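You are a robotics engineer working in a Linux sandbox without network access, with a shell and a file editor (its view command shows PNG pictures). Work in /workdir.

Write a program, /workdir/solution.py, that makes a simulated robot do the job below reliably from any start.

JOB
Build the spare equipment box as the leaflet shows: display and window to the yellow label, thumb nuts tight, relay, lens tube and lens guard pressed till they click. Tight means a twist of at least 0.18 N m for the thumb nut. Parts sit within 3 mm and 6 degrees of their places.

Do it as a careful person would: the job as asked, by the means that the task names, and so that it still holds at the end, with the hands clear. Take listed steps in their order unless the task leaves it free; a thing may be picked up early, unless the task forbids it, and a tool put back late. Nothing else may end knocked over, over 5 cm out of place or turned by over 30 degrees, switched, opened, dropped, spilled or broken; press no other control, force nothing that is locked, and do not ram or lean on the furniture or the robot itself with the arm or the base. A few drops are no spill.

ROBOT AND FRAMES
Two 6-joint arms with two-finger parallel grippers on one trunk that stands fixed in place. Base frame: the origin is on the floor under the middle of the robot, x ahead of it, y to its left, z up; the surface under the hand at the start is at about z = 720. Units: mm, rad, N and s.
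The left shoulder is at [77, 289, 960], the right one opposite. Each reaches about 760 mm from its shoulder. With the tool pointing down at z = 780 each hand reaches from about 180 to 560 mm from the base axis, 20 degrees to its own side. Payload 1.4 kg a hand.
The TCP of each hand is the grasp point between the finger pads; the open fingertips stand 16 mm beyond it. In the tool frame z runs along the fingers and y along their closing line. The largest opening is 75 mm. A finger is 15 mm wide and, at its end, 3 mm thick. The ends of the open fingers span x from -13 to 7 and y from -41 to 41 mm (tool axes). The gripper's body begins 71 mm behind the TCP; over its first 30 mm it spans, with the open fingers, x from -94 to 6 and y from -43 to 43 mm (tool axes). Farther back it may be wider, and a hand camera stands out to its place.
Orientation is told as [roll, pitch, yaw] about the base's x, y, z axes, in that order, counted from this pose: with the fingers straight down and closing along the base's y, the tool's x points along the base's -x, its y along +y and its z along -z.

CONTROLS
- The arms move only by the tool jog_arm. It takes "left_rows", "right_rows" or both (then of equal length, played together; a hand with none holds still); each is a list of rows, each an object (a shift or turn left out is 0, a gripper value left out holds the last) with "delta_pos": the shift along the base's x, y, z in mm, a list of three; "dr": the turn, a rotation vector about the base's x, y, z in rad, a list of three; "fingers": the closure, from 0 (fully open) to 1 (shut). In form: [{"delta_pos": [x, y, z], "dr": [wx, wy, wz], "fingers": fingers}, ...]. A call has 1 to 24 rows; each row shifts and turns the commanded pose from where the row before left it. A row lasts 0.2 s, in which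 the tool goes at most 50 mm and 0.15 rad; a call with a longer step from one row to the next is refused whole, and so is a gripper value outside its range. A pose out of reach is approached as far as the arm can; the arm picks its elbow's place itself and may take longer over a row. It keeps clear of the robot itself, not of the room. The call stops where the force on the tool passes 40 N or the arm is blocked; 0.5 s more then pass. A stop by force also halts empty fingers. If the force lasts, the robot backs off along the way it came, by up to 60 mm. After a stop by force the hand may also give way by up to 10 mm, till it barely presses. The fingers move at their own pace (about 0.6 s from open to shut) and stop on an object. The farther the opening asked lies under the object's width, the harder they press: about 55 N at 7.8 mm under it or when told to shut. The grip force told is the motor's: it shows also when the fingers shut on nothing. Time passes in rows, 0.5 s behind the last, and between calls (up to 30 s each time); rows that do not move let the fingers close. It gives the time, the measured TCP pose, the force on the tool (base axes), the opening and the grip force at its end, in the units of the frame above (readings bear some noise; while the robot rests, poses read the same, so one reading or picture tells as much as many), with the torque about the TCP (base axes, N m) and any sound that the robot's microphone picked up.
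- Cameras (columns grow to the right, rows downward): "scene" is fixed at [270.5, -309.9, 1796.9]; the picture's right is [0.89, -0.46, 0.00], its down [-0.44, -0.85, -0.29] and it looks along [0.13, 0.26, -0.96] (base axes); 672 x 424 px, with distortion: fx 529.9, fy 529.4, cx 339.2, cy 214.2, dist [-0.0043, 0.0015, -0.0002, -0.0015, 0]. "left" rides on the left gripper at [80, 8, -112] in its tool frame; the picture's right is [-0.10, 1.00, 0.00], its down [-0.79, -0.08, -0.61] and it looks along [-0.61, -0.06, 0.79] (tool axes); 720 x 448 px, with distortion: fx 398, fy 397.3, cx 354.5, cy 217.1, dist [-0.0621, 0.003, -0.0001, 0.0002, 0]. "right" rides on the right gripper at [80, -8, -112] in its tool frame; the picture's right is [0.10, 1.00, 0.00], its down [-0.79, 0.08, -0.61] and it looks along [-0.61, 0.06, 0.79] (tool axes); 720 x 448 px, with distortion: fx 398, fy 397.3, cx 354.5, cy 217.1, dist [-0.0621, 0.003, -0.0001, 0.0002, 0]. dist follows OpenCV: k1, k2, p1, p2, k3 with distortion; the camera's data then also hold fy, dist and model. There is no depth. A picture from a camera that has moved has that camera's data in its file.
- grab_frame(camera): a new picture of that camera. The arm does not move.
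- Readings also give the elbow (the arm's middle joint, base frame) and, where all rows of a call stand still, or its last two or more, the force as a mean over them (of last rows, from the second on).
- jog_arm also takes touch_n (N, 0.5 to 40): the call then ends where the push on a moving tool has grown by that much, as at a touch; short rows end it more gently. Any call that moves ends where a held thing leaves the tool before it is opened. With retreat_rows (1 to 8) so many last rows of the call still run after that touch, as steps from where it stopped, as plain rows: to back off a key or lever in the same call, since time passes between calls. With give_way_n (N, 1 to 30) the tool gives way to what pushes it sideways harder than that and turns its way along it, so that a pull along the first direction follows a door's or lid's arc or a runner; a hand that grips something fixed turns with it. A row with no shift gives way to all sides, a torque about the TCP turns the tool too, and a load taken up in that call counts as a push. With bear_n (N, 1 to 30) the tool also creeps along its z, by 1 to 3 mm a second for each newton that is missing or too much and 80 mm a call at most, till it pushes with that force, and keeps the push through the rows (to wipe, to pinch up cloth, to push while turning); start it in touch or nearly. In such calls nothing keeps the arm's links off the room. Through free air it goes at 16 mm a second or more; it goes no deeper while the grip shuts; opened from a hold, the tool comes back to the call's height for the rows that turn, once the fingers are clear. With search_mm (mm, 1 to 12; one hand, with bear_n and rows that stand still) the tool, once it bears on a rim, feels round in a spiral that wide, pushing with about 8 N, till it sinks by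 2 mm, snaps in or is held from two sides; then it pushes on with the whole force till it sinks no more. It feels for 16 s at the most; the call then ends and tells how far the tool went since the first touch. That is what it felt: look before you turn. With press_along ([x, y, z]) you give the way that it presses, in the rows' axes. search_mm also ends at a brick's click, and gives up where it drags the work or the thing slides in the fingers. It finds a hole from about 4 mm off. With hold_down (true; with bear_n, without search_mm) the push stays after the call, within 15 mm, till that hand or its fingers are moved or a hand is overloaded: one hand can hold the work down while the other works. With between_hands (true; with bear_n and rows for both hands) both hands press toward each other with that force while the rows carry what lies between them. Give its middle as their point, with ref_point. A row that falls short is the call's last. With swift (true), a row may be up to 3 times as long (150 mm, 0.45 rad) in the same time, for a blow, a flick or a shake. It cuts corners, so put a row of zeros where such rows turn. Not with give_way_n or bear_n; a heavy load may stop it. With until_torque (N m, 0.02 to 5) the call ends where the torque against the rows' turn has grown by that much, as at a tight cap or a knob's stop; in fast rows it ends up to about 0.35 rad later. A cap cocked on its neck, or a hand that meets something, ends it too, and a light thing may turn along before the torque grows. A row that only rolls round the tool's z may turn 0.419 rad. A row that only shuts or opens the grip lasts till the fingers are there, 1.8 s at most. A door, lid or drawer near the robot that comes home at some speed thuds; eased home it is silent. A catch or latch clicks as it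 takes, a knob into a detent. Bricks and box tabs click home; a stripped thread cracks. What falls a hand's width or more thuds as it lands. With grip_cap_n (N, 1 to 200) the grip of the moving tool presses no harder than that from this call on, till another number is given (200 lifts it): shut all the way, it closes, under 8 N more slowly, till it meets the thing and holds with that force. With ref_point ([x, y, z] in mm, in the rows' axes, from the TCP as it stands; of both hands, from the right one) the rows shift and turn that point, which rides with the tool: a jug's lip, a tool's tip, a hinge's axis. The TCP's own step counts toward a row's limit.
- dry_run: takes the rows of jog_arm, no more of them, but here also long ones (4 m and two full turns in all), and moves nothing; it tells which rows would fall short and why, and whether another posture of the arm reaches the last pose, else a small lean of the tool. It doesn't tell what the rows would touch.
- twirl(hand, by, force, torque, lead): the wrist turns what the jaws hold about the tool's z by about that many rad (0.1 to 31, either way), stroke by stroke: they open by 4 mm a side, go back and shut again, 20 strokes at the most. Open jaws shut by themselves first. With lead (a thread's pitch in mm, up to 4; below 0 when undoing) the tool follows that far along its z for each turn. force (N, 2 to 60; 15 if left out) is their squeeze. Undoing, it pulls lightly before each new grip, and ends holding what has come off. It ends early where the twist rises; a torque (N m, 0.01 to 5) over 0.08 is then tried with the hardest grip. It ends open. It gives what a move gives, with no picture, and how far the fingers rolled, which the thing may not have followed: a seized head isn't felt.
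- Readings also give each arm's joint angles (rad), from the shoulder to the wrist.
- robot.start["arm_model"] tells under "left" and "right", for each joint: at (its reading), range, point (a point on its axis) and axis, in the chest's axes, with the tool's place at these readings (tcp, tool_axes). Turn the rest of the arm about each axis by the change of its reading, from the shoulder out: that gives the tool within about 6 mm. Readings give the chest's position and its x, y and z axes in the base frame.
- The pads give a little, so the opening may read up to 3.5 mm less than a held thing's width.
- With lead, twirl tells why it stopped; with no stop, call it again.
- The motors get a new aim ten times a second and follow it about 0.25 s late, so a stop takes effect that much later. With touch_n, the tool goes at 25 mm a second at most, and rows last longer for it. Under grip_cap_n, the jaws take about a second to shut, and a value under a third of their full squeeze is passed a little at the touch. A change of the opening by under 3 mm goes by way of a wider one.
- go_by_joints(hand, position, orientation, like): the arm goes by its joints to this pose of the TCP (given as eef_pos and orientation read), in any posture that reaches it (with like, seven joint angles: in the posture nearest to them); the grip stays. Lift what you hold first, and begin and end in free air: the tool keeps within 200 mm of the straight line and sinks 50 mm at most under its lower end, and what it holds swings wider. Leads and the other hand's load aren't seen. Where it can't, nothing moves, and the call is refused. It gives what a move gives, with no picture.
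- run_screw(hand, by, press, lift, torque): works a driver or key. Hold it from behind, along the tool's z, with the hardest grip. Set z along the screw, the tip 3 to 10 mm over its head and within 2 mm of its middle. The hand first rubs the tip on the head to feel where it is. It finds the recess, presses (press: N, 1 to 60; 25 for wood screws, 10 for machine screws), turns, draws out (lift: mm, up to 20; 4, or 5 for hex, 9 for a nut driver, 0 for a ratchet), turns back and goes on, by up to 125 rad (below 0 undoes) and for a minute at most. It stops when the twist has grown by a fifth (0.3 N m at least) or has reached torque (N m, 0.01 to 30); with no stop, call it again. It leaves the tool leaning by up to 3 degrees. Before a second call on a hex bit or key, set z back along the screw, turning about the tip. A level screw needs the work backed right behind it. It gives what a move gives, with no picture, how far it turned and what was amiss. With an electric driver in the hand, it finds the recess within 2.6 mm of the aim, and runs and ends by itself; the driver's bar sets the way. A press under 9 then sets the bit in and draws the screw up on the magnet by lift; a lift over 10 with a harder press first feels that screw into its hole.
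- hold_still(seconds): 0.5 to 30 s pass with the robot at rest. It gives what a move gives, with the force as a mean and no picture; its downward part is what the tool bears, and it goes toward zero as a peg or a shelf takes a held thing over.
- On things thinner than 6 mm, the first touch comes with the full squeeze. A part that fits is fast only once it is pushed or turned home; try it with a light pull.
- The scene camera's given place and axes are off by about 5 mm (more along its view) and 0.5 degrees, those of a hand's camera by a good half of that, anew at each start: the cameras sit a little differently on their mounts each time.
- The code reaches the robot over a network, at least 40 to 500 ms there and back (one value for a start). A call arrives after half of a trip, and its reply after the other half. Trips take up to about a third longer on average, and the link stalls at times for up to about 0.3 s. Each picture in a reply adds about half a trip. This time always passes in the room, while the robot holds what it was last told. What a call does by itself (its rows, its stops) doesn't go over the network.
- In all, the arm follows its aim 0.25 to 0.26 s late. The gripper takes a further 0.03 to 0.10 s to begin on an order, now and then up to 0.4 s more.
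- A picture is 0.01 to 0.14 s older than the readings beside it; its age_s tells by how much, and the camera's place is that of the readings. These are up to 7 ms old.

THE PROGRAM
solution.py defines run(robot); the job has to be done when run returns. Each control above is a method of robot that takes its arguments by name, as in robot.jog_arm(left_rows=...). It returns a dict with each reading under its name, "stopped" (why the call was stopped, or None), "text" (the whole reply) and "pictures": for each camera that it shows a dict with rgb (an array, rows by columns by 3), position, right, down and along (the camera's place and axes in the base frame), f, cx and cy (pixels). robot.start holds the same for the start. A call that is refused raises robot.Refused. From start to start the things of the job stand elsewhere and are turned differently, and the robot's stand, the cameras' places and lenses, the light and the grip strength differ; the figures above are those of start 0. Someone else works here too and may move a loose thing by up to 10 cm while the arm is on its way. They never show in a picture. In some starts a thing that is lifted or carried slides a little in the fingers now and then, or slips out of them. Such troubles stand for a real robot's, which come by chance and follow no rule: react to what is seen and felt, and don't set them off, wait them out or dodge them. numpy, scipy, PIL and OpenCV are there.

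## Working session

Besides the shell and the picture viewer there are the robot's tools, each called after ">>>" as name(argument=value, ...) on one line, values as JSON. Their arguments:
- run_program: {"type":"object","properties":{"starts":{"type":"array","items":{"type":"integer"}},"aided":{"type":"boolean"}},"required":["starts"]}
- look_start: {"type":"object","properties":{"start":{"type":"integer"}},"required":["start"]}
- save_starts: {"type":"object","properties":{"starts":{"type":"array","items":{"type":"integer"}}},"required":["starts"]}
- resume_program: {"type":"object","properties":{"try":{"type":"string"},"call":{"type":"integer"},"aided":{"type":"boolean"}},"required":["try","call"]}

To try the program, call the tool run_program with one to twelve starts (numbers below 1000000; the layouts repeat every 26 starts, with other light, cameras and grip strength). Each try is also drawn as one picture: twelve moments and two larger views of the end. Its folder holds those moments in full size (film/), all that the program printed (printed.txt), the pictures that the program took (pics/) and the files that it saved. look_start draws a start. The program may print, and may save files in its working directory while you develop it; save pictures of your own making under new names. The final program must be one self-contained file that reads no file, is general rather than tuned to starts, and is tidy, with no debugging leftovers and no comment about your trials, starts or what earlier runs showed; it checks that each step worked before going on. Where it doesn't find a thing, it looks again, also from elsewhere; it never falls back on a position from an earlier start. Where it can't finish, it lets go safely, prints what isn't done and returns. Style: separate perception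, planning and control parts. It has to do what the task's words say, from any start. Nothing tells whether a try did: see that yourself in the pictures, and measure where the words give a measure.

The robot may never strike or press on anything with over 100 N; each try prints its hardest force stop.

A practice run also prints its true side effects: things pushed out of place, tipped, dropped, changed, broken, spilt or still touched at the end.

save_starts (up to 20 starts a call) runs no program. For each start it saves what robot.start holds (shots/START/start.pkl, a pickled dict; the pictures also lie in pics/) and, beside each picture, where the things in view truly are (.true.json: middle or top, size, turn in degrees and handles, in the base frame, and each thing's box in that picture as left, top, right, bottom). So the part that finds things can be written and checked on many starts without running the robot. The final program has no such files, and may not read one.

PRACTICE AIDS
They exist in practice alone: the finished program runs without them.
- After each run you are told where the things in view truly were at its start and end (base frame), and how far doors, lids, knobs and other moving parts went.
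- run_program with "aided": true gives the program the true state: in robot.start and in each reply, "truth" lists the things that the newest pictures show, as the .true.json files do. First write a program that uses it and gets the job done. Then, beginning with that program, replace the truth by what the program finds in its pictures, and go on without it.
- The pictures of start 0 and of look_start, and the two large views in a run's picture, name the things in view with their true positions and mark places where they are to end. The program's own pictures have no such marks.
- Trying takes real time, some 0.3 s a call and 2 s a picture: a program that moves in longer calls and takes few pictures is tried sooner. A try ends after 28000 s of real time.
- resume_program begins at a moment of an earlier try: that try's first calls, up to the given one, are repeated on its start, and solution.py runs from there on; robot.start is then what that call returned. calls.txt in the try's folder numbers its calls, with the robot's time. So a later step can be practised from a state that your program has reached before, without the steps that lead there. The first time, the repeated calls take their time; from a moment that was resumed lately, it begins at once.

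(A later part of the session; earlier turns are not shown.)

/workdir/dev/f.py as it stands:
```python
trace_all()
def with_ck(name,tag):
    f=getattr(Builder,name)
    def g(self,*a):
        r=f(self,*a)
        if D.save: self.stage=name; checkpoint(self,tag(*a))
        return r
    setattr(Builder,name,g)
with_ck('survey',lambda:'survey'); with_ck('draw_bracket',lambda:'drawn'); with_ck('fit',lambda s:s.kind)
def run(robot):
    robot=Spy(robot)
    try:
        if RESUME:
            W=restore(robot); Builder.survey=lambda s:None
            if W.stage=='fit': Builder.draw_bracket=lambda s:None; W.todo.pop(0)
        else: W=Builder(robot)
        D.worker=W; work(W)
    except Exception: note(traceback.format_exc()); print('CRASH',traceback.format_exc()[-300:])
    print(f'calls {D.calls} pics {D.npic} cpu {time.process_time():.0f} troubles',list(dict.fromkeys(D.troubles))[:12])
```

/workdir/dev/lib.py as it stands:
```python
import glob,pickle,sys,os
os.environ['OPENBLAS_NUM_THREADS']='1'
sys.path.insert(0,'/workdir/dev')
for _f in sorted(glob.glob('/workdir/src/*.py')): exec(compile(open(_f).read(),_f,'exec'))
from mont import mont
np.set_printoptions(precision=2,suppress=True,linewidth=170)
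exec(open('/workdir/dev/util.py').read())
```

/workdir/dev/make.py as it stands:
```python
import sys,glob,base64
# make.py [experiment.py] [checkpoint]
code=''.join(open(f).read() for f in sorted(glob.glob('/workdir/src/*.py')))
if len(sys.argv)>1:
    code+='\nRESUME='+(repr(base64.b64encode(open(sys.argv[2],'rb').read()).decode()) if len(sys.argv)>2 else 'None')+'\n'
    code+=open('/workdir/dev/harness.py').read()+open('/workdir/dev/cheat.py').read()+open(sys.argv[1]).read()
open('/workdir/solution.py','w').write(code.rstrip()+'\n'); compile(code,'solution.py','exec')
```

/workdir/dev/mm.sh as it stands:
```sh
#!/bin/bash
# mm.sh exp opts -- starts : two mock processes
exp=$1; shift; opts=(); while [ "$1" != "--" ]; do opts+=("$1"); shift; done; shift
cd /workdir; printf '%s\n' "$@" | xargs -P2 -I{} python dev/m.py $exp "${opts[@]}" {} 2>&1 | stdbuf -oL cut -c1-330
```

```bash
cd /workdir; (dev/mm.sh dev/f.py -b -1 -- 28 34 37 41 45 50 > /tmp/mm.out 2>&1 &) ; python dev/make.py; python -m pyflakes solution.py 2>&1 | head; wc solution.py; grep -nE "truth|start [0-9]|trial|earlier|debug|TODO|open\(|pickle|imwrite|print\(" solution.py; sed -n 1,60p solution.py; awk 'length>150' solution.py | wc -l
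```

```text
python3.13: No module named pyflakes
  2967  17681 147228 solution.py
683:    """The best of many trial moves, drawn ever closer round the best ones so far.
695:    trials = np.vstack([np.zeros(k), 1.3 * draw.normal(size=(int(np.clip(25 * norm(wide[:k]) ** 1.5, 150, 4000)), k))])
697:        support = sum(edge_support(picture, pixels + (trials.astype(np.float32) @ own).reshape(len(trials), -1, 2), normals, slack).sum(1)
699:        best = trials[np.argsort(0.004 * (trials ** 2).sum(1) - support / len(rates))[:8]]
700:        trials = np.vstack([best, best.repeat(30, 0) + draw.normal(size=(240, k)) * np.minimum(radius / wide[:k], 0.6)])
934:    trials = [(0.0, in_hand((0.5, 0.3, 4.5), (0.3, 2, 0.3)) if wide else freedom_of((0.3, 0.3, 4.5), 0.2), 0.05)]
935:    trials += [(swing, in_hand((2, 0.3, 4), (0.3, 5, 0.3)), 0.2) for swing in SWINGS if wide]
936:    for swing, freedom, margin in trials:
1169:    trials = draw.uniform((*grid.low, TABLE_Z, -0.8, -0.8, 0), (*grid.place(*grid.size), TABLE_Z + 105, 0.8, 0.8, np.pi), (2500, 6))
1171:        turns = (Rotation.from_rotvec(trials[:, 3:] * (1, 1, 0)) * Rotation.from_rotvec(trials[:, 3:] * UP)).as_matrix()
1172:        placed = points @ turns.transpose(0, 2, 1) + trials[:, None, :3]
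1175:        best = Pose(trials[order[0], :3], turns[order[0]])
1176:        trials = np.vstack([trials[order], trials[order].repeat(24, 0) + spread * draw.normal(size=(600, 6)) * (14, 14, 18, 0.3, 0.3, 0.4)])
2957:        print(f"The box is built. Relay, lens tube and lens guard clicked; the nuts were tightened to {twists} N m.")
2959:        print(f"Stopped: {trouble}. Not fitted: {', '.join(seat.kind for seat in builder.todo)}.")
2963:        print(f"The hands could not be taken clear: {trouble}.")
"""Builds the spare equipment box of the leaflet with two arms and their hand cameras.

The file has four parts: geometry (frames, arm and part models), perception (pictures to poses),
planning (grasps, free places, paths) and control (arm moves and the steps of the job).
Units are mm, rad, N and s.
"""
import functools
import itertools
from dataclasses import dataclass, replace

import cv2
import numpy as np
from scipy.optimize import linear_sum_assignment
from scipy.spatial.transform import Rotation

cv2.setNumThreads(1)

# ======================================================================================
# Geometry: frames
# ======================================================================================

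TABLE_Z = 720.0
UP = np.array([0.0, 0.0, 1.0])
TOOL_DOWN = np.diag([-1.0, 1.0, -1.0])


def rot_x(a):
    c, s = np.cos(a), np.sin(a)
    return np.array([[1, 0, 0], [0, c, -s], [0, s, c]])


def rot_y(a):
    c, s = np.cos(a), np.sin(a)
    return np.array([[c, 0, s], [0, 1, 0], [-s, 0, c]])


def rot_z(a):
    c, s = np.cos(a), np.sin(a)
    return np.array([[c, -s, 0], [s, c, 0], [0, 0, 1]])


def rot_of(vector):
    return cv2.Rodrigues(np.asarray(vector, float))[0]


def vector_of(rotation):
    return Rotation.from_matrix(rotation).as_rotvec()


def wrap(angle, period=2 * np.pi):
    return (angle + period / 2) % period - period / 2


def norm(v):
    return float(np.linalg.norm(v))


def unit(v):
    return v / (np.linalg.norm(v, axis=-1, keepdims=True) + 1e-12)

0
```

```bash
cd /workdir; grep -nE "^\s*#" solution.py | grep -v "=====" | cut -c1-200; cat src/p_hand.py
```

```text
19:# Geometry: frames
114:# Geometry: the arms
195:# Geometry: shapes and their edges
343:# Geometry: the gripper and the parts
349:# Sections of a finger along the tool's z: z, its far side in x, its thickness.
390:# The ways in which a part can lie when it is not upright: its top towards x or y, or downwards.
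395:# Parts whose ends are alike; and parts whose ends differ only by a mark on the top, with the least contrast that it has.
442:# Perception: pictures
508:# Perception: fitting shapes to edges
711:# Perception: what is believed about the hands and the parts
716:# How the joints give under the arm's weight: the turn at a middle posture, and its change with the posture.
719:# The readings are zeroed near this tool pose; that shifts and tips each arm's frame.
968:# Perception: finding parts by colour and outline
971:# Colours are told against the table's: log(red / green), log(blue / green), log(brightness).
986:# Where each kind shows which colour: (colours, radius, height, on a side or on top, middle).
1002:# For the small kinds: the colours of the blob that gives one away, its radius and its height.
1006:# The colours that a part shows when it has toppled.
1010:# For the large kinds: the height of the face whose outline gives one away.
1243:# Perception: the whole table
1249:# The marked area on a part's front side: half its width, its y, its least and greatest height.
1460:# Planning: free space
1465:# Clearances: level, upright.
1590:# Planning: paths
1593:# The radius and the height of a hand that is drawn in.
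1673:# Planning: grips
1704:# Holds that serve only to move a part on the table.
1713:# Tilts a quarter turn apart at which both the camera and the gripper's body clear the table.
1718:# For a part that can't be taken otherwise: how deep the fingers go at the least, how far ahead, their tilts and their headings.
1883:# Planning: carrying a part
2003:# Planning: drawing the bracket within reach
2123:# Planning: raking in a part that lies too far off
2154:# Planning: the leaflet
2233:# Control: one hand
2237:# The longest step of a row: mm, rad.
2424:# Control: moving about and looking
2427:# Tool poses as polar_tool takes them: bearing, radius, height, tilt, roll.
2598:# Control: taking and leaving parts
2744:# Control: the steps of the job
2748:# Readings of the twist on a nut, which hold the wrist's friction: where it begins to bear, enough, aimed at.
# ======================================================================================
# Control: one hand
# ======================================================================================

ROWS_PER_CALL = 24
# The longest step of a row: mm, rad.
LONGEST, FAST, CARRY, NEAR, SLOW = (49.5, 0.149), (45.0, 0.14), (32.0, 0.1), (16.0, 0.06), (4.0, 0.02)
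LEAD_IN = np.array([0.012, 0, 0, 0, 0.01, 0.03])


class Trouble(Exception):
    """A step did not go as planned."""


def rows_between(a, b, pace):
    return max(norm(b.p - a.p) / pace[0], norm(vector_of(b.R @ a.R.T)) / pace[1])


def paced(path, pace):
    """Poses along path(0 to 1) that start and end softly and keep within the pace."""
    poses = [path(share) for share in np.linspace(0, 1, 9)]
    count = int(8 * 1.4 * max(rows_between(a, b, pace) for a, b in zip(poses, poses[1:]))) + 1
    times = np.arange(1, count + 1) / count
    return [path(share) for share in 0.3 * times + 0.7 * (1 - np.cos(np.pi * times)) / 2]


def eased(side, readings):
    """The readings after the first, with more rows wherever a nearly straight elbow would turn fast."""
    joints = [inverse(side, reading) for reading in readings]
    elbows = [STRAIGHT_ELBOW if q is None else q[2] for q in joints]
    rows = []
    for a, b, before, after in zip(readings, readings[1:], elbows, elbows[1:]):
        count = int(abs(after - before) / 0.05) + 1 if min(before, after) < EASY_ELBOW else 1
        rows += [between(a, b, (n + 1) / count) for n in range(count)]
    return rows + rows[-1:] * (2 if min(elbows[-6:]) < EASY_ELBOW else 0)


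class Hand:
    """Moves one arm. It is given true poses and works out the readings that belong to them."""

    def __init__(self, robot, side, belief):
        self.robot, self.side, self.belief = robot, side, belief
        self.thing, self.grip, self.seen_load, self.held_width, self.camera_twists = None, None, None, 0.0, []
        self.take(robot.start)
        self.command, self.parked, self.safe_level = self.read, False, 0.0

    def listen(self, reply):
        heard = "".join(line for line in reply["text"].splitlines() if "heard" in line)
        if self.thing:
            self.thing.clicks += heard.count("snap") + heard.count("click") - heard.count("pop")
        return reply

    def take(self, reply):
        self.read, self.joints = tool_of(self.side, reply), joints_of(self.side, reply)
        self.opening = reply[self.side + "_opening"]
        self.belief.note_joints(self.side, self.joints)

    @property
    def tool(self):
        return self.belief.true_tool(self.side, self.read, self.joints)

    @property
    def load(self):
        """The held part's pose in the tool's frame."""
        return self.belief.mount(self.side) @ self.seen_load

    @property
    def carried(self):
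        """The held part's pose."""
        return self.tool @ self.load

    def tool_for(self, pose):
        """The tool's pose at which the held part has this one."""
        return pose @ self.load.inv()

    def reading_for(self, tool):
        found = self.belief.joints_at(self.side, tool)
        return forward(self.side, found[1]) if found else self.read @ self.tool.inv() @ tool

    def jog(self, rows, **options):
        """Plays rows, after which the command is where the tool stands. Notices if the load has gone."""
        reply = self.listen(self.robot.jog_arm(**{self.side + "_rows": rows}, **options))
        self.take(reply)
        self.command, self.parked = self.read, False
        if self.thing and (self.opening < self.held_width - 4 or "left the tool" in (reply["stopped"] or "")):
            self.note_slip()
        return reply

    def note_slip(self):
        """The load has fallen; or, if the fingers are still apart, they have caught it again by its narrow top."""
        thing, pose = self.thing, self.carried
        if self.opening > 3:
            sunk = pose(thing.shape.corners)[:, 2].max() - self.tool(one_finger())[:, 2].min() - 4
            self.seen_load, self.held_width = self.seen_load @ pose.inv() @ pose.raised(-sunk), self.opening
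            raise Trouble(f"the {thing.kind} slid in the fingers")
        self.belief.put(thing, upright(*pose(thing.shape.middle)[:2], yaw=pose.yaw), "lost")
        self.thing, thing.misses = None, DOUBTED
        raise Trouble(f"the {thing.kind} slipped from the fingers")

    def play(self, readings, fingers=None, **options):
        """Plays a row for each reading, or more where one would be too long. Gives the last reply."""
        poses = [self.command]
        for a, b in zip([self.command, *readings], readings):
            count = int(rows_between(a, b, LONGEST)) + 1
            poses += [between(a, b, (n + 1) / count) for n in range(count)]
        rows = [{"delta_pos": (b.p - a.p).tolist(), "dr": vector_of(b.R @ a.R.T).tolist()} for a, b in zip(poses, poses[1:])]
        if fingers is not None:
            rows[0]["fingers"] = float(np.clip(1 - fingers / FULL_OPENING, 0, 1))
        for first in range(0, len(rows), ROWS_PER_CALL):
            reply = self.jog(rows[first:first + ROWS_PER_CALL], **options)
            if reply["stopped"] or "out of reach" in reply["text"]:
                return reply
        if "bear_n" not in options:
            self.command = poses[-1]
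        return reply

    def line(self, start, tool, pace):
        """The readings for a straight move from the reading `start` to the true pose `tool`."""
        q = inverse(self.side, start)
        first = self.belief.true_tool(self.side, start, self.joints if q is None else q)
        return paced(lambda share: self.reading_for(between(first, tool, share)), pace)

    def swing(self, start, tool, pace):
        """The readings for a move in which the joints turn evenly."""
        a, b = inverse(self.side, start), inverse(self.side, self.reading_for(tool))
        if a is None or b is None:
            return self.line(start, tool, pace)
        return paced(lambda share: forward(self.side, a + share * (b - a)), pace)

    def glide(self, readings, fingers=None):
        """A move through free air. A stretched arm is moved gently and given time to come to rest."""
        reply = self.play(eased(self.side, [self.command, *readings]), fingers)
        if reply["stopped"] or norm(self.read.p - readings[-1].p) > 25:
            goal = inverse(self.side, readings[-1])
            if goal is not None and "out of reach" in reply["text"] and norm(self.read.p - readings[-1].p) < 60:
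                self.belief.barred[self.side].append(goal)
            if "robot's body" in reply["text"]:
                self.play([self.read.shifted((10, 0, 0))])
            raise Trouble(f"the {self.side} hand did not get to its place: {reply['stopped'] or 'out of reach'}")
        self.command = between(self.command, self.read, 0.6)

    def move(self, tool, pace=NEAR, fingers=None):
        self.glide(self.line(self.command, tool, pace), fingers)

    def stroke(self, goal, depth=0.0):
        """Comes down to the reading `goal` and on by depth, always from the same side, as the joints have play."""
        top = goal.raised(10)
        joints = inverse(self.side, top)
        if joints is None:
            raise Trouble(f"the {self.side} hand can't come down there")
        aside = forward(self.side, joints + LEAD_IN)
        rows = [self.command.raised(max(top.p[2] - self.command.p[2], 0))] * 2 + [aside, aside, between(aside, top, 0.6), top]
        rows += [goal.raised(height) for height in np.linspace(10, -depth, int(depth / 3.5) + 4)[1:]]
        return self.play(rows) if depth else self.glide(rows)

    def travel(self, ends, goal, fingers=None):
        """Up to the first end, across to the second and down to the goal."""
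        pace = CARRY if self.thing else FAST
        readings = self.line(self.command, ends[0], pace)
        readings += self.swing(readings[-1], ends[1], pace)
        self.safe_level = 0.0
        self.glide(readings + self.line(readings[-1], goal, pace), fingers)
        self.safe_level = goal.p[2]

    def rise(self, height):
        """Goes straight up by this height, or as far as the arm reaches."""
        for by in np.arange(height, 3, -6):
            if joints_for(self.belief, self.side, self.tool.raised(by)) is not None:
                return self.move(self.tool.raised(by))

    def press(self, force):
        """Presses down with this force, then takes most of the strain off the soft arm again."""
        self.play([self.command] * 10, bear_n=force)
        self.play([self.command.raised(force / 3)] * 2)
        self.command = self.read

    def set_fingers(self, opening, **options):
        return self.play([self.command] * 2, opening, **options)

    def picture(self):
        """Takes a picture. The camera's told pose is off by a steady twist, but else it is the newest reading."""
        data = self.listen(self.robot.grab_frame(camera=self.side))["pictures"][self.side]
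        told, camera = told_camera(data), self.read @ MOUNTS[self.side]
        self.camera_twists.append([*(camera.p - told.p), *vector_of(camera.R @ told.R.T)])
        self.read = told.moved(np.median(self.camera_twists, 0), told.p) @ MOUNTS[self.side].inv()
        picture = Picture(self.side, data, self.read, self.joints, self.opening)
        mask_gripper(picture, self.belief.mount(self.side))
        self.belief.aim(picture)
        return picture
```

```bash
cd /workdir; for i in $(seq 60); do pgrep -f dev/m.py >/dev/null || break; sleep 3; done; cat /tmp/mm.out; python dev/make.py; python - <<'E'
import ast,sys,re
src=open('/workdir/solution.py').read(); t=ast.parse(src)
names=[n.name for n in ast.walk(t) if isinstance(n,(ast.FunctionDef,ast.ClassDef))]
names+=[x.id for n in t.body if isinstance(n,ast.Assign) for tg in n.targets for x in ast.walk(tg) if isinstance(x,ast.Name)]
print('unused:',[n for n in set(names) if len(re.findall(r'\b'+n+r'\b',src))<2])
top=[n.name for n in t.body if isinstance(n,(ast.FunctionDef,ast.ClassDef))]; print('dups',[n for n in set(top) if top.count(n)>1])
print([src[:m.start()].count('\n') for m in re.finditer(r'\n{4,}',src)], [src[:m.start()].count('\n') for m in re.finditer(r'[^\n]\n{1,2}# =+\n# [A-Z]',src)])
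E
tail -5 solution.py; md5sum solution.py
```

```text
28 built 20 t 1464 cpu 29 []  calls 615 pics 257 cpu 29 troubles []
34 built 20 t 1483 cpu 35 []  calls 653 pics 289 cpu 35 troubles []
37 built 20 t 1581 cpu 32 []  calls 672 pics 287 cpu 32 troubles []
41 built 20 t 1617 cpu 39 []  calls 709 pics 309 cpu 39 troubles []
45 built 20 t 1578 cpu 41 []  calls 684 pics 295 cpu 41 troubles []
50 built 20 t 1482 cpu 40 []  calls 646 pics 283 cpu 40 troubles []
unused: ['__call__', 'run', '__len__', '__matmul__']
dups []
[] [15]
        print(f"The hands could not be taken clear: {trouble}.")


def run(robot):
    work(Builder(robot))
9b7d0632cee7337b909f162cf2db66ea  solution.py
```

>>> run_program(starts=[200,201,202,203,204,205,206,207,208,209,210], aided=false)

```text
start 200: the program ran to its end; ended at 1916 s after 1095 calls; force stops 0; side effects: none; picture: runs/040_start200/film.png
truly, at the start (base frame, mm): stud bracket middle [537.0, 5.0, 771.0], turned -84.0 degrees; damper middle [445.0, 194.0, 727.0], turned 96.0 degrees; spacer sleeve middle [373.0, 322.0, 743.0], turned 149.0 degrees; damper middle [292.0, 352.0, 727.0], turned -105.0 degrees; spacer sleeve middle [629.0, 335.0, 743.0], turned 41.0 degrees; damper middle [331.0, 271.0, 727.0], turned 136.0 degrees; spacer sleeve middle [701.0, 222.0, 743.0], turned 44.0 degrees; damper middle [407.0, -46.0, 727.0], turned 140.0 degrees; spacer sleeve middle [328.0, 14.0, 743.0], turned -133.0 degrees; carrier plate middle [592.0, 203.0, 727.0], turned 82.0 degrees; spare gauge middle [471.0, -193.0, 741.0], turned 87.0 degrees; backup cell middle [413.0, 268.0, 737.0], turned 104.0 degrees; drier cartridge middle [701.0, -24.0, 737.0], turned 67.0 degrees; hood middle [556.0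, -341.0, 755.0], turned 87.0 degrees; thumb nut middle [326.0, -250.0, 727.0], turned 13.0 degrees; thumb nut middle [335.0, -63.0, 727.0], turned -130.0 degrees
truly, at the end (base frame, mm): stud bracket middle [338.0, 28.0, 771.0], turned -149.0 degrees; carrier plate middle [338.0, 28.0, 762.0], turned -149.0 degrees; spare gauge middle [325.0, 51.0, 781.0], turned -149.0 degrees; hood middle [338.0, 28.0, 794.0], turned -149.0 degrees; thumb nut middle [309.0, -36.0, 816.0], turned 0.0 degrees; thumb nut middle [367.0, 92.0, 816.0], turned 112.0 degrees; thumb nut middle [268.0, 32.0, 816.0], turned 39.0 degrees; thumb nut middle [408.0, 23.0, 816.0], turned -117.0 degrees; lens tube middle [325.0, 51.0, 808.0], turned 88.0 degrees; drive roller middle [461.0, 469.0, 740.0], turned 180.0 degrees; steel roller middle [528.0, 475.0, 740.0], turned 180.0 degrees
The box is built. Relay, lens tube and lens guard clicked; the nuts were tightened to 0.40, 0.45, 0.44, 0.48 N m.

start 201: the program ran to its end; ended at 2014 s after 1126 calls; force stops 0; side effects: none; picture: runs/040_start201/film.png
truly, at the start (base frame, mm): stud bracket middle [580.0, -69.0, 771.0], turned 90.0 degrees; damper middle [457.0, 208.0, 727.0], turned 114.0 degrees; spacer sleeve middle [601.0, -216.0, 743.0], turned -14.0 degrees; damper middle [504.0, 229.0, 727.0], turned 40.0 degrees; spacer sleeve middle [436.0, -3.0, 743.0], turned 146.0 degrees; damper middle [588.0, 195.0, 727.0], turned -53.0 degrees; spacer sleeve middle [538.0, -194.0, 743.0], turned -104.0 degrees; damper middle [737.0, -162.0, 727.0], turned 172.0 degrees; spacer sleeve middle [378.0, 81.0, 743.0], turned 126.0 degrees; carrier plate middle [678.0, 134.0, 727.0], turned -97.0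 degrees; spare gauge middle [421.0, -124.0, 741.0], turned -102.0 degrees; backup cell middle [472.0, 137.0, 737.0], turned -60.0 degrees; drier cartridge middle [494.0, -133.0, 737.0], turned 149.0 degrees; hood middle [591.0, -387.0, 755.0], turned 82.0 degrees; thumb nut middle [405.0, -241.0, 727.0], turned 60.0 degrees; thumb nut middle [256.0, -282.0, 727.0], turned 167.0 degrees
truly, at the end (base frame, mm): stud bracket middle [343.0, -5.0, 771.0], turned 155.0 degrees; carrier plate middle [343.0, -5.0, 762.0], turned 155.0 degrees; spare gauge middle [354.0, 18.0, 781.0], turned 155.0 degrees; hood middle [342.0, -6.0, 794.0], turned 155.0 degrees; thumb nut middle [378.0, -66.0, 816.0], turned 43.0 degrees; thumb nut middle [307.0, 55.0, 816.0], turned 124.0 degrees; thumb nut middle [273.0, -17.0, 816.0], turned 10.0 degrees; thumb nut middle [412.0, 6.0, 816.0], turned 152.0 degrees; lens tube middle [354.0, 18.0, 808.0], turned -159.0 degrees; lens guard middle [354.0, 18.0, 819.0], turned -95.0 degrees; brown narrow brick middle [-108.0, -480.0, 748.0], turned 178.0 degrees; drive roller middle [511.0, 369.0, 740.0], turned 180.0 degrees; brown narrow brick middle [-120.0, -610.0, 748.0], turned -179.0 degrees; brown narrow brick middle [-110.0, -350.0, 748.0], turned -178.0 degrees
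The box is built. Relay, lens tube and lens guard clicked; the nuts were tightened to 0.39, 0.38, 0.48, 0.44 N m.

start 202: the program ran to its end; ended at 707 s after 348 calls; force stops 0; side effects: none; picture: runs/040_start202/film.png
truly, at the start (base frame, mm): stud bracket middle [509.0, -195.0, 771.0], turned 173.0 degrees; damper middle [228.0, -136.0, 727.0], turned -101.0 degrees; spacer sleeve middle [414.0, 42.0, 743.0], turned -30.0 degrees; damper middle [385.0, -49.0, 727.0], turned 80.0 degrees; spacer sleeve middle [353.0, -173.0, 743.0], turned 28.0 degrees; damper middle [583.0, -83.0, 727.0], turned -56.0 degrees; spacer sleeve middle [374.0, 40.0, 743.0], turned 171.0 degrees; damper middle [252.0, -185.0, 727.0], turned 75.0 degrees; spacer sleeve middle [648.0, 116.0, 743.0], turned -114.0 degrees; carrier plate middle [563.0, 115.0, 727.0], turned -94.0 degrees; spare gauge middle [280.0, -263.0, 741.0], turned 100.0 degrees; backup cell middle [436.0, -374.0, 737.0], turned 162.0 degrees; drier cartridge middle [383.0, -565.0, 737.0], turned -129.0 degrees; hood middle [583.0, -363.0, 755.0], turned -105.0 degrees; thumb nut middle [540.0, -25.0, 727.0], turned -131.0 degrees; thumb nut middle [476.0, -441.0, 727.0], turned 16.0 degrees
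truly, at the end (base frame, mm): stud bracket middle [328.0, -48.0, 771.0], turned 88.0 degrees; damper middle [204.0, -50.0, 727.0], turned -73.0 degrees; spacer sleeve middle [414.0, 42.0, 743.0], turned -30.0 degrees; damper middle [290.0, 11.0, 747.0], turned 99.0 degrees; spacer sleeve middle [279.0, -451.0, 743.0], turned -30.0 degrees; damper middle [583.0, -83.0, 727.0], turned -56.0 degrees; spacer sleeve middle [361.0, 150.0, 743.0], turned -161.0 degrees; damper middle [287.0, -105.0, 747.0], turned 12.0 degrees; spacer sleeve middle [648.0, 116.0, 743.0], turned -114.0 degrees; carrier plate middle [563.0, 115.0, 727.0], turned -94.0 degrees; spare gauge middle [280.0, -263.0, 741.0], turned 100.0 degrees; backup cell middle [436.0, -374.0, 737.0], turned 162.0 degrees; drier cartridge middle [383.0, -565.0, 737.0], turned -129.0 degrees; hood middle [583.0, -363.0, 755.0], turned -105.0 degrees; thumb nut middle [540.0, -25.0, 727.0], turned -131.0 degrees; thumb nut middle [476.0, -441.0, 727.0], turned 16.0 degrees
Stopped: the fingers missed the damper. Not fitted: damper, damper, plate, gauge, relay, cell, drier, tube, sleeve, sleeve, sleeve, sleeve, hood, nut, nut, nut, nut, guard.

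start 203: the program ran to its end; ended at 2163 s after 1180 calls; force stops 0; side effects: none; picture: runs/040_start203/film.png
truly, at the start (base frame, mm): stud bracket middle [600.0, -132.0, 771.0], turned -180.0 degrees; damper middle [638.0, 154.0, 727.0], turned 59.0 degrees; spacer sleeve middle [418.0, -89.0, 743.0], turned -81.0 degrees; damper middle [309.0, -103.0, 727.0], turned 34.0 degrees; spacer sleeve middle [354.0, -26.0, 743.0], turned 89.0 degrees; damper middle [594.0, 210.0, 727.0], turned 98.0 degrees; spacer sleeve middle [438.0, 116.0, 743.0], turned 141.0 degrees; damper middle [347.0, -236.0, 727.0], turned 85.0 degrees; spacer sleeve middle [445.0, -27.0, 743.0], turned 137.0 degrees; carrier plate middle [605.0, 32.0, 727.0], turned -101.0 degrees; spare gauge middle [472.0, -591.0, 741.0], turned -28.0 degrees; backup cell middle [600.0, -273.0, 737.0], turned -121.0 degrees; drier cartridge middle [487.0, -297.0, 737.0], turned 121.0 degrees; hood middle [652.0, -500.0, 755.0], turned -86.0 degrees; thumb nut middle [320.0, -391.0, 727.0], turned -57.0 degrees; thumb nut middle [518.0, -465.0, 727.0], turned -160.0 degrees
truly, at the end (base frame, mm): stud bracket middle [318.0, -40.0, 771.0], turned 112.0 degrees; damper middle [260.0, -1.0, 747.0], turned 51.0 degrees; spacer sleeve middle [260.0, 0.0, 783.0], turned 80.0 degrees; damper middle [334.0, 29.0, 747.0], turned 65.0 degrees; spacer sleeve middle [334.0, 28.0, 783.0], turned 119.0 degrees; carrier plate middle [318.0, -41.0, 762.0], turned 112.0 degrees; hood middle [318.0, -40.0, 794.0], turned 112.0 degrees; thumb nut middle [376.0, -79.0, 816.0], turned -46.0 degrees; thumb nut middle [334.0, 29.0, 816.0], turned 165.0 degrees; thumb nut middle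 [259.0, -1.0, 816.0], turned 22.0 degrees; thumb nut middle [302.0, -108.0, 816.0], turned -138.0 degrees; lens tube middle [342.0, -31.0, 808.0], turned -57.0 degrees; lens guard middle [342.0, -31.0, 819.0], turned 76.0 degrees; steel roller middle [528.0, 325.0, 740.0], turned 180.0 degrees
Stopped: the guard did not click. Not fitted: guard.

start 204: the program ran to its end; ended at 1926 s after 1007 calls; force stops 0; side effects: none; picture: runs/040_start204/film.png
truly, at the start (base frame, mm): stud bracket middle [525.0, -43.0, 771.0], turned -96.0 degrees; damper middle [422.0, -52.0, 727.0], turned -82.0 degrees; spacer sleeve middle [355.0, 62.0, 743.0], turned 176.0 degrees; damper middle [469.0, 269.0, 727.0], turned -55.0 degrees; spacer sleeve middle [369.0, 142.0, 743.0], turned -21.0 degrees; damper middle [282.0, 95.0, 727.0], turned 132.0 degrees; spacer sleeve middle [441.0, 148.0, 743.0], turned -163.0 degrees; damper middle [313.0, 284.0, 727.0], turned -54.0 degrees; spacer sleeve middle [669.0, 244.0, 743.0], turned 156.0 degrees; carrier plate middle [619.0, 155.0, 727.0], turned 178.0 degrees; spare gauge middle [651.0, -241.0, 741.0], turned 72.0 degrees; backup cell middle [523.0, -303.0, 737.0], turned -78.0 degrees; drier cartridge middle [677.0, -139.0, 737.0], turned 117.0 degrees; hood middle [638.0, -470.0, 755.0], turned 11.0 degrees; thumb nut middle [654.0, -39.0, 727.0], turned -179.0 degrees; thumb nut middle [436.0, -348.0, 727.0], turned -99.0 degrees
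truly, at the end (base frame, mm): stud bracket middle [344.0, -39.0, 771.0], turned -30.0 degrees; spacer sleeve middle [275.0, -44.0, 783.0], turned 174.0 degrees; spacer sleeve middle [373.0, -103.0, 783.0], turned 175.0 degrees; carrier plate middle [344.0, -39.0, 762.0], turned -31.0 degrees; spare gauge middle [331.0, -61.0, 781.0], turned -31.0 degrees; hood middle [343.0, -39.0, 794.0], turned -31.0 degrees; thumb nut middle [374.0, -103.0, 816.0], turned 145.0 degrees; thumb nut middle [415.0, -34.0, 816.0], turned -101.0 degrees; thumb nut middle [314.0, 24.0, 816.0], turned 120.0 degrees; thumb nut middle [274.0, -45.0, 816.0], turned 68.0 degrees; lens tube middle [331.0, -61.0, 808.0], turned -161.0 degrees; lens guard middle [331.0, -61.0, 819.0], turned 31.0 degrees; drive roller middle [461.0, 419.0, 740.0], turned 180.0 degrees; steel roller middle [528.0, 425.0, 740.0], turned 180.0 degrees; brown narrow brick middle [-158.0, -430.0, 748.0], turned 178.0 degrees
The box is built. Relay, lens tube and lens guard clicked; the nuts were tightened to 0.39, 0.40, 0.47, 0.51 N m.

start 205: the program ran to its end; ended at 1814 s after 1010 calls; force stops 0; side effects: none; picture: runs/040_start205/film.png
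truly, at the start (base frame, mm): stud bracket middle [645.0, -13.0, 771.0], turned 119.0 degrees; damper middle [376.0, -41.0, 727.0], turned -121.0 degrees; spacer sleeve middle [489.0, 293.0, 743.0], turned 72.0 degrees; damper middle [261.0, 203.0, 727.0], turned 42.0 degrees; spacer sleeve middle [464.0, 104.0, 743.0], turned 17.0 degrees; damper middle [613.0, 348.0, 727.0], turned 9.0 degrees; spacer sleeve middle [436.0, -104.0, 743.0], turned -99.0 degrees; damper middle [483.0, 230.0, 727.0], turned -19.0 degrees; spacer sleeve middle [383.0, 126.0, 743.0], turned -113.0 degrees; carrier plate middle [660.0, 209.0, 727.0], turned -119.0 degrees; spare gauge middle [337.0, -311.0, 741.0], turned -110.0 degrees; backup cell middle [460.0, -252.0, 737.0], turned 59.0 degrees; drier cartridge middle [499.0, -142.0, 737.0], turned -124.0 degrees; hood middle [648.0, -281.0, 755.0], turned -89.0 degrees; thumb nut middle [419.0, 28.0, 727.0], turned 6.0 degrees; thumb nut middle [411.0, -162.0, 727.0], turned -150.0 degrees
truly, at the end (base frame, mm): stud bracket middle [348.0, -21.0, 771.0], turned 24.0 degrees; hood middle [348.0, -22.0, 794.0], turned 24.0 degrees; thumb nut middle [385.0, 39.0, 816.0], turned -43.0 degrees; thumb nut middle [278.0, -8.0, 816.0], turned -162.0 degrees; thumb nut middle [311.0, -81.0, 816.0], turned 96.0 degrees; thumb nut middle [417.0, -35.0, 816.0], turned -98.0 degrees; drive roller middle [511.0, 469.0, 740.0], turned 180.0 degrees; brown narrow brick middle [-120.0, -510.0, 748.0], turned -179.0 degrees; brown narrow brick middle [-108.0, -380.0, 748.0], turned 178.0 degrees; steel roller middle [578.0, 475.0, 740.0], turned 180.0 degrees; brown narrow brick middle [-125.0, -640.0, 748.0], turned 179.0 degrees
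The box is built. Relay, lens tube and lens guard clicked; the nuts were tightened to 0.46, 0.46, 0.43, 0.50 N m.

start 206: the program ran to its end; ended at 1945 s after 1076 calls; force stops 0; side effects: none; picture: runs/040_start206/film.png
truly, at the start (base frame, mm): stud bracket middle [515.0, 33.0, 771.0], turned -98.0 degrees; damper middle [371.0, 123.0, 727.0], turned 77.0 degrees; spacer sleeve middle [367.0, -69.0, 743.0], turned 175.0 degrees; damper middle [629.0, 72.0, 727.0], turned -73.0 degrees; spacer sleeve middle [412.0, 362.0, 743.0], turned 51.0 degrees; damper middle [308.0, 232.0, 727.0], turned 61.0 degrees; spacer sleeve middle [389.0, 323.0, 743.0], turned -140.0 degrees; damper middle [425.0, 245.0, 727.0], turned -48.0 degrees; spacer sleeve middle [576.0, 208.0, 743.0], turned 171.0 degrees; carrier plate middle [623.0, 292.0, 727.0], turned -8.0 degrees; spare gauge middle [569.0, -143.0, 741.0], turned 86.0 degrees; backup cell middle [549.0, -213.0, 737.0], turned -98.0 degrees; drier cartridge middle [417.0, -104.0, 737.0], turned -118.0 degrees; hood middle [676.0, -328.0, 755.0], turned 113.0 degrees; thumb nut middle [306.0, -21.0, 727.0], turned 122.0 degrees; thumb nut middle [684.0, -71.0, 727.0], turned 2.0 degrees
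truly, at the end (base frame, mm): stud bracket middle [343.0, -26.0, 771.0], turned -118.0 degrees; damper middle [406.0, 6.0, 747.0], turned 54.0 degrees; carrier plate middle [342.0, -27.0, 762.0], turned -118.0 degrees; spare gauge middle [319.0, -15.0, 781.0], turned -118.0 degrees; hood middle [344.0, -27.0, 794.0], turned -119.0 degrees; thumb nut middle [351.0, -96.0, 816.0], turned 56.0 degrees; thumb nut middle [280.0, -58.0, 816.0], turned -21.0 degrees; thumb nut middle [335.0, 44.0, 816.0], turned 141.0 degrees; thumb nut middle [406.0, 6.0, 816.0], turned 35.0 degrees; lens tube middle [319.0, -15.0, 808.0], turned -103.0 degrees; lens guard middle [319.0, -15.0, 819.0], turned -83.0 degrees; drive roller middle [461.0, 469.0, 740.0], turned 180.0 degrees; brick sensor middle [429.0, 630.0, 741.0], turned -90.0 degrees; lock pin middle [430.0, 700.0, 743.0], turned -90.0 degrees; steel roller middle [528.0, 475.0, 740.0], turned 180.0 degrees; lock pin middle [430.0, 745.0, 743.0], turned -90.0 degrees
The box is built. Relay, lens tube and lens guard clicked; the nuts were tightened to 0.44, 0.37, 0.40, 0.44 N m.

start 207: the program ran to its end; ended at 1872 s after 1066 calls; force stops 0; side effects: none; picture: runs/040_start207/film.png
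truly, at the start (base frame, mm): stud bracket middle [519.0, 12.0, 771.0], turned 91.0 degrees; damper middle [294.0, 110.0, 727.0], turned -154.0 degrees; spacer sleeve middle [753.0, 295.0, 743.0], turned 145.0 degrees; damper middle [434.0, 60.0, 727.0], turned 104.0 degrees; spacer sleeve middle [644.0, 138.0, 743.0], turned 22.0 degrees; damper middle [499.0, 143.0, 727.0], turned 157.0 degrees; spacer sleeve middle [421.0, -51.0, 743.0], turned -104.0 degrees; damper middle [407.0, 133.0, 727.0], turned -25.0 degrees; spacer sleeve middle [410.0, 295.0, 743.0], turned 150.0 degrees; carrier plate middle [638.0, 248.0, 727.0], turned -96.0 degrees; spare gauge middle [363.0, -229.0, 741.0], turned -75.0 degrees; backup cell middle [472.0, 288.0, 737.0], turned -175.0 degrees; drier cartridge middle [723.0, -51.0, 737.0], turned 87.0 degrees; hood middle [585.0, -226.0, 755.0], turned -91.0 degrees; thumb nut middle [466.0, -136.0, 727.0], turned -133.0 degrees; thumb nut middle [332.0, -42.0, 727.0], turned -60.0 degrees
truly, at the end (base frame, mm): stud bracket middle [345.0, 17.0, 771.0], turned 30.0 degrees; carrier plate middle [344.0, 17.0, 762.0], turned 29.0 degrees; hood middle [345.0, 16.0, 794.0], turned 30.0 degrees; thumb nut middle [314.0, -46.0, 816.0], turned -156.0 degrees; thumb nut middle [375.0, 80.0, 816.0], turned -89.0 degrees; thumb nut middle [415.0, 11.0, 816.0], turned 18.0 degrees; thumb nut middle [275.0, 23.0, 816.0], turned -137.0 degrees; lens tube middle [357.0, -5.0, 808.0], turned 16.0 degrees; lens guard middle [357.0, -5.0, 819.0], turned 101.0 degrees; drive roller middle [511.0, 469.0, 740.0], turned 180.0 degrees; brown narrow brick middle [-120.0, -510.0, 748.0], turned -179.0 degrees; brown narrow brick middle [-108.0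, -380.0, 748.0], turned 178.0 degrees; steel roller middle [578.0, 475.0, 740.0], turned 180.0 degrees; brown narrow brick middle [-125.0, -640.0, 748.0], turned 179.0 degrees
The box is built. Relay, lens tube and lens guard clicked; the nuts were tightened to 0.47, 0.47, 0.43, 0.40 N m.

start 208: the program ran to its end; ended at 2144 s after 1014 calls; force stops 0; side effects: none; picture: runs/040_start208/film.png
truly, at the start (base frame, mm): stud bracket middle [516.0, -26.0, 771.0], turned -75.0 degrees; damper middle [579.0, 290.0, 727.0], turned -71.0 degrees; spacer sleeve middle [633.0, -17.0, 743.0], turned -149.0 degrees; damper middle [448.0, 194.0, 727.0], turned 136.0 degrees; spacer sleeve middle [355.0, 120.0, 743.0], turned 65.0 degrees; damper middle [682.0, 62.0, 727.0], turned 154.0 degrees; spacer sleeve middle [408.0, -55.0, 743.0], turned 110.0 degrees; damper middle [622.0, 44.0, 727.0], turned -6.0 degrees; spacer sleeve middle [377.0, 79.0, 743.0], turned -165.0 degrees; carrier plate middle [648.0, 182.0, 727.0], turned -84.0 degrees; spare gauge middle [346.0, -188.0, 741.0], turned -112.0 degrees; backup cell middle [341.0, -322.0, 737.0], turned 29.0 degrees; drier cartridge middle [339.0, 18.0, 737.0], turned -12.0 degrees; hood middle [632.0, -399.0, 755.0], turned 7.0 degrees; thumb nut middle [648.0, -169.0, 727.0], turned 39.0 degrees; thumb nut middle [504.0, -313.0, 727.0], turned 85.0 degrees
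truly, at the end (base frame, mm): stud bracket middle [343.0, -16.0, 771.0], turned -26.0 degrees; spacer sleeve middle [378.0, -77.0, 783.0], turned -138.0 degrees; spacer sleeve middle [310.0, 46.0, 783.0], turned 52.0 degrees; spacer sleeve middle [273.0, -25.0, 783.0], turned 70.0 degrees; spacer sleeve middle [413.0, -6.0, 783.0], turned -123.0 degrees; carrier plate middle [344.0, -17.0, 762.0], turned -27.0 degrees; spare gauge middle [332.0, -40.0, 781.0], turned -28.0 degrees; backup cell middle [359.0, 8.0, 777.0], turned 79.0 degrees; drier cartridge middle [386.0, -6.0, 777.0], turned -65.0 degrees; hood middle [344.0, -15.0, 794.0], turned -27.0 degrees; thumb nut middle [377.0, -78.0, 816.0], turned 10.0 degrees; thumb nut middle [274.0, -26.0, 816.0], turned 95.0 degrees; thumb nut middle [413.0, -6.0, 816.0], turned 159.0 degrees; thumb nut middle [309.0, 46.0, 816.0], turned -48.0 degrees; relay middle [329.0, 23.0, 775.0], turned 153.0 degrees; lens guard middle [332.0, -40.0, 819.0], turned -149.0 degrees
The box is built. Relay, lens tube and lens guard clicked; the nuts were tightened to 0.46, 0.40, 0.37, 0.45 N m.

start 209: the program ran to its end; ended at 2057 s after 1013 calls; force stops 0; side effects: none; picture: runs/040_start209/film.png
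truly, at the start (base frame, mm): stud bracket middle [500.0, 33.0, 771.0], turned -89.0 degrees; damper middle [416.0, 314.0, 727.0], turned -153.0 degrees; spacer sleeve middle [436.0, 276.0, 743.0], turned -44.0 degrees; damper middle [297.0, 52.0, 727.0], turned -64.0 degrees; spacer sleeve middle [664.0, -60.0, 743.0], turned 171.0 degrees; damper middle [534.0, 275.0, 727.0], turned 130.0 degrees; spacer sleeve middle [624.0, 83.0, 743.0], turned 56.0 degrees; damper middle [412.0, -26.0, 727.0], turned -131.0 degrees; spacer sleeve middle [695.0, 57.0, 743.0], turned 160.0 degrees; carrier plate middle [631.0, 214.0, 727.0], turned -84.0 degrees; spare gauge middle [504.0, -232.0, 741.0], turned -71.0 degrees; backup cell middle [461.0, -120.0, 737.0], turned 114.0 degrees; drier cartridge middle [441.0, 205.0, 737.0], turned 97.0 degrees; hood middle [613.0, -198.0, 755.0], turned -92.0 degrees; thumb nut middle [451.0, -353.0, 727.0], turned -116.0 degrees; thumb nut middle [590.0, -354.0, 727.0], turned 180.0 degrees
truly, at the end (base frame, mm): stud bracket middle [343.0, 15.0, 771.0], turned -25.0 degrees; damper middle [273.0, 3.0, 747.0], turned 135.0 degrees; damper middle [378.0, -46.0, 747.0], turned 26.0 degrees; carrier plate middle [343.0, 16.0, 762.0], turned -25.0 degrees; spare gauge middle [332.0, -8.0, 781.0], turned -25.0 degrees; hood middle [344.0, 16.0, 794.0], turned -25.0 degrees; thumb nut middle [273.0, 4.0, 816.0], turned -102.0 degrees; thumb nut middle [378.0, -45.0, 816.0], turned -77.0 degrees; thumb nut middle [307.0, 76.0, 816.0], turned -104.0 degrees; thumb nut middle [412.0, 27.0, 816.0], turned -137.0 degrees; lens tube middle [332.0, -8.0, 808.0], turned -47.0 degrees; lens guard middle [332.0, -8.0, 819.0], turned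 -154.0 degrees; drive roller middle [461.0, 469.0, 740.0], turned 180.0 degrees; brick sensor middle [429.0, 630.0, 741.0], turned -90.0 degrees; lock pin middle [430.0, 700.0, 743.0], turned -90.0 degrees; steel roller middle [528.0, 475.0, 740.0], turned 180.0 degrees
The box is built. Relay, lens tube and lens guard clicked; the nuts were tightened to 0.52, 0.42, 0.39, 0.52 N m.

start 210: the program ran to its end; ended at 2103 s after 1163 calls; force stops 2, the hardest at 40 N; side effects: none; picture: runs/040_start210/film.png
truly, at the start (base frame, mm): stud bracket middle [597.0, -18.0, 771.0], turned -145.0 degrees; damper middle [323.0, 281.0, 727.0], turned 72.0 degrees; spacer sleeve middle [446.0, 238.0, 743.0], turned -166.0 degrees; damper middle [332.0, 14.0, 727.0], turned 136.0 degrees; spacer sleeve middle [483.0, 117.0, 743.0], turned -41.0 degrees; damper middle [372.0, 285.0, 727.0], turned 72.0 degrees; spacer sleeve middle [452.0, 4.0, 743.0], turned -157.0 degrees; damper middle [326.0, -100.0, 727.0], turned 75.0 degrees; spacer sleeve middle [646.0, 136.0, 743.0], turned 175.0 degrees; carrier plate middle [596.0, 250.0, 727.0], turned -94.0 degrees; spare gauge middle [596.0, -362.0, 741.0], turned -98.0 degrees; backup cell middle [537.0, 113.0, 737.0], turned 34.0 degrees; drier cartridge middle [404.0, 46.0, 737.0], turned 73.0 degrees; hood middle [572.0, -215.0, 755.0], turned -174.0 degrees; thumb nut middle [410.0, -9.0, 727.0], turned 175.0 degrees; thumb nut middle [435.0, -159.0, 727.0], turned -21.0 degrees
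truly, at the end (base frame, mm): stud bracket middle [331.0, 6.0, 771.0], turned 120.0 degrees; damper middle [336.0, 76.0, 747.0], turned 37.0 degrees; spacer sleeve middle [268.0, 36.0, 783.0], turned -103.0 degrees; damper middle [267.0, 36.0, 747.0], turned 177.0 degrees; spacer sleeve middle [336.0, 75.0, 783.0], turned 138.0 degrees; carrier plate middle [330.0, 5.0, 762.0], turned 120.0 degrees; hood middle [331.0, 5.0, 794.0], turned 120.0 degrees; thumb nut middle [336.0, 76.0, 816.0], turned 75.0 degrees; thumb nut middle [325.0, -65.0, 816.0], turned -42.0 degrees; thumb nut middle [267.0, 36.0, 816.0], turned 11.0 degrees; thumb nut middle [394.0, -24.0, 816.0], turned 25.0 degrees; lens tube middle [352.0, 19.0, 808.0], turned -49.0 degrees; lens guard middle [352.0, 19.0, 819.0], turned 116.0 degrees; drive roller middle [461.0, 469.0, 740.0], turned 180.0 degrees; steel roller middle [528.0, 475.0, 740.0], turned 180.0 degrees; brown narrow brick middle [-170.0, -510.0, 748.0], turned -179.0 degrees
Stopped: the guard did not click. Not fitted: guard.
```

```bash
cd /workdir; ls runs/040_start203 ; tail -3 runs/040_start203/calls.txt; cat runs/040_start203/printed.txt; ls runs/040_start203/pics/*.png | tail -62 | xargs -n1 basename | tr '\n' ' '; echo; cat dev/mont.py; grep -h -A26 "pick guard" runs/039_start157/log.txt | tail -30 | cut -c1-220; grep -h "did not click" runs/03[3459]*/log.txt | wc -l; grep -l "did not click" runs/0[23]*/log.txt
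```

```text
calls.txt
film
film.png
pics
printed.txt
solution.py
1178 2156.3 s jog_arm
1179 2161.8 s jog_arm
1180 2163.1 s jog_arm
Stopped: the guard did not click. Not fitted: guard.
648_right.png 651_right.png 656_right.png 658_right.png 660_right.png 662_right.png 664_right.png 669_right.png 671_right.png 673_right.png 676_right.png 680_right.png 683_right.png 685_right.png 687_right.png 689_right.png 692_right.png 694_right.png 696_right.png 700_right.png 714_right.png 728_right.png 741_right.png 755_right.png 766_right.png 769_right.png 771_right.png 773_right.png 775_right.png 779_right.png 781_right.png 783_right.png 788_right.png 801_right.png 815_right.png 828_right.png 842_right.png 854_right.png 857_right.png 859_right.png 861_right.png 863_right.png 866_right.png 868_right.png 870_right.png 874_right.png 888_right.png 901_right.png 915_right.png 928_right.png 937_right.png 941_right.png 943_right.png 945_right.png 947_right.png 951_right.png 953_right.png 955_right.png 959_right.png 972_right.png 986_right.png 999_right.png 
import sys,cv2,numpy as np
def mont(files,out,cols=2,scale=1.0):
    ims=[cv2.imread(f) if isinstance(f,str) else f for f in files]
    h=max(i.shape[0] for i in ims); w=max(i.shape[1] for i in ims)
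    rows=(len(ims)+cols-1)//cols
    M=np.zeros((rows*h,cols*w,3),np.uint8)
    for k,i in enumerate(ims):
        M[k//cols*h:k//cols*h+i.shape[0],k%cols*w:k%cols*w+i.shape[1]]=i
    if scale!=1: M=cv2.resize(M,None,fx=scale,fy=scale,interpolation=cv2.INTER_AREA if scale<1 else cv2.INTER_CUBIC)
    cv2.imwrite(out,M)
if __name__=='__main__':
    mont(sys.argv[4:],sys.argv[1],int(sys.argv[2]),float(sys.argv[3]))
[97 188s]      ~ jog_a l 24 [  49.1 -250.4   25.1]  at [412.6, -30.0, 790.4] F [-0.6, 0.8, 1.5] M [0.01, -0.04, -0.01] op 40.2  
[98 188s]      look damper#3:0.87/76[-0.4 -0.9] relay#7:0.75/84 cell#8:0.72/68[-0.5 -0. ] bracket#0:0.60/100[-1.3 -0.1] | low:  tool [412.4 -27.3 785.2]
--
[986 1902s]  pick guard#20 G(left w26 t0 h-15 o46 c0.0 at[363. 221. 740.] )
[986 1902s]   park right
[987 1908s]      ~ jog_a r 24 [-169.  -448.6  107.3]  at [214.7, -490.8, 983.1] F [1.3, -1.6, -0.2] M [0.04, -0.03, 0.01] op 35.1  
[988 1912s]     ~ jog_a l 18 [ 147.6 -274.2 -199.4]  at [363.9, 220.9, 785.9] F [1.9, -0.5, 2.4] M [-0.01, 0.05, 0.02] op 45.6  
[989 1912s]     look guard#20:0.87/84 damper#4:0.78/17[-0.4 -0.5] nut#19:0.50/45[33.5 72.5] damper#3:0.63/11[0.8 0.2] | low:  tool [362.2 220.6 784.5]
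[990 1914s]     ~ jog_a l 3 [  0.2   0.4 -30.5]  at [364.3, 222.0, 755.1] F [-0.3, 0.0, 0.5] M [-0.01, 0.04, -0.01] op 45.6  
[991 1914s]     look guard#20:0.87/91 damper#3:0.73/14[0.7 0.2] plate#5:0.43/18[0.1 0.6] bracket#0:0.59/23[ 0.1 -0.1] | low:  tool [362.5 221.5 754.1]
[992 1916s]     ~ jog_a l 2 [ -0.1  -0.1 -14.4]  at [363.7, 221.8, 741.1] F [-0.1, -0.8, 1.6] M [-0.02, 0.0, 0.04] op 45.6  
[993 1916s]     look guard#20:0.86/95 damper#3:0.89/16[0.7 0.2] plate#5:0.87/14[0.1 0.6] bracket#0:0.68/21[ 0.1 -0.1] | low:  tool [362.2 221.6 740.2]
[994 1918s]     ~ jog_a l 2 [0. 0. 0.]  at [363.7, 221.9, 741.0] F [1.6, -1.1, 2.9] M [-0.08, -0.05, 0.02] op 24.2  
[995 1918s]     look guard#20:0.83/61 damper#3:0.93/16[0.7 0.2] plate#5:0.86/14[0.1 0.6] bracket#0:0.70/21[ 0.1 -0.1] | low:  tool [362.2 221.7 740. ]
[996 1919s]     ~ jog_a l 2 [-0.2  0.4 20.1]  at [363.7, 222.5, 759.8] F [0.3, -0.2, -1.7] M [-0.02, -0.02, 0.03] op 24.2  
[996 1919s]  park right
[997 1924s]    ~ jog_a l 19 [ -26.8 -229.5  104.3]  at [338.9, -6.4, 866.3] F [0.4, -1.3, 1.3] M [0.01, -0.01, 0.02] op 24.0  
[998 1924s]    look tube#10:0.69/34 nut#16:0.71/48[ 0.3 -0.2] nut#18:0.67/51[-0.6  0.3] nut#19:0.72/72[33.6 72.6] | low:  tool [337.4  -4.9 861.8]
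[998 1924s]  enter left Seat(guard (0.0, 0.0, 16.4))
[999 1927s]     ~ jog_a l 9 [ -1.2  -1.4 -19.6]  at [337.6, -8.8, 846.3] F [2.1, -1.9, 0.6] M [0.03, 0.01, -0.01] op 24.0  
[1000 1927s]     look nut#16:0.66/46[ 0.4 -0.3] nut#18:0.65/60[-0.6  0.2] hood#15:0.54/170[0.2 0. ] nut#19:0.69/74[33.6 72.6] | low:  tool [337.   -5.7 842. ]
[1001 1930s]     ~ jog_a l 12 [ -1.4  -0.7 -11.3]  at [335.5, -9.4, 835.5] F [1.8, -2.0, 3.4] M [-0.02, 0.05, 0.0] op 24.0  heard: snap
[1002 1930s]     look nut#18:0.65/77[-0.6  0.2] nut#16:0.64/40[ 0.4 -0.4] hood#15:0.49/158[0.2 0. ] nut#19:0.70/76[33.6 72.6] | low:  tool [334.7  -6.7 831.5]
[1002 1930s]   sink left Seat(guard (0.0, 0.0, 16.4))
[1003 1932s]      ~ jog_a l 2 [-0.  -0.1 -3.5]  at [335.6, -9.2, 835.1] F [3.3, -3.7, 9.0] M [-0.03, 0.04, -0.02] op 24.0  
[1004 1932s]      look nut#18:0.64/78[-0.4  0. ] nut#16:0.64/40[ 0.6 -0.6] hood#15:0.48/158[ 0.4 -0.1] nut#19:0.69/76[33.8 72.5] | low:  tool [334.9  -6.8 831.3]
[1004 1932s]    -> True
[1004 1932s]  push_home left Seat(guard (0.0, 0.0, 16.4))
[1005 1935s]     ~ jog_a l 2 [0. 0. 0.]  at [335.6, -9.2, 836.4] F [0.0, -0.1, -0.9] M [-0.02, 0.01, 0.02] op 35.7  
[1006 1936s]    ~ jog_a l 3 [-0.2  0.4 28.8]  at [334.5, -8.3, 857.5] F [-3.2, 3.5, -0.8] M [0.0, -0.02, 0.01] op 35.7  
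0
```

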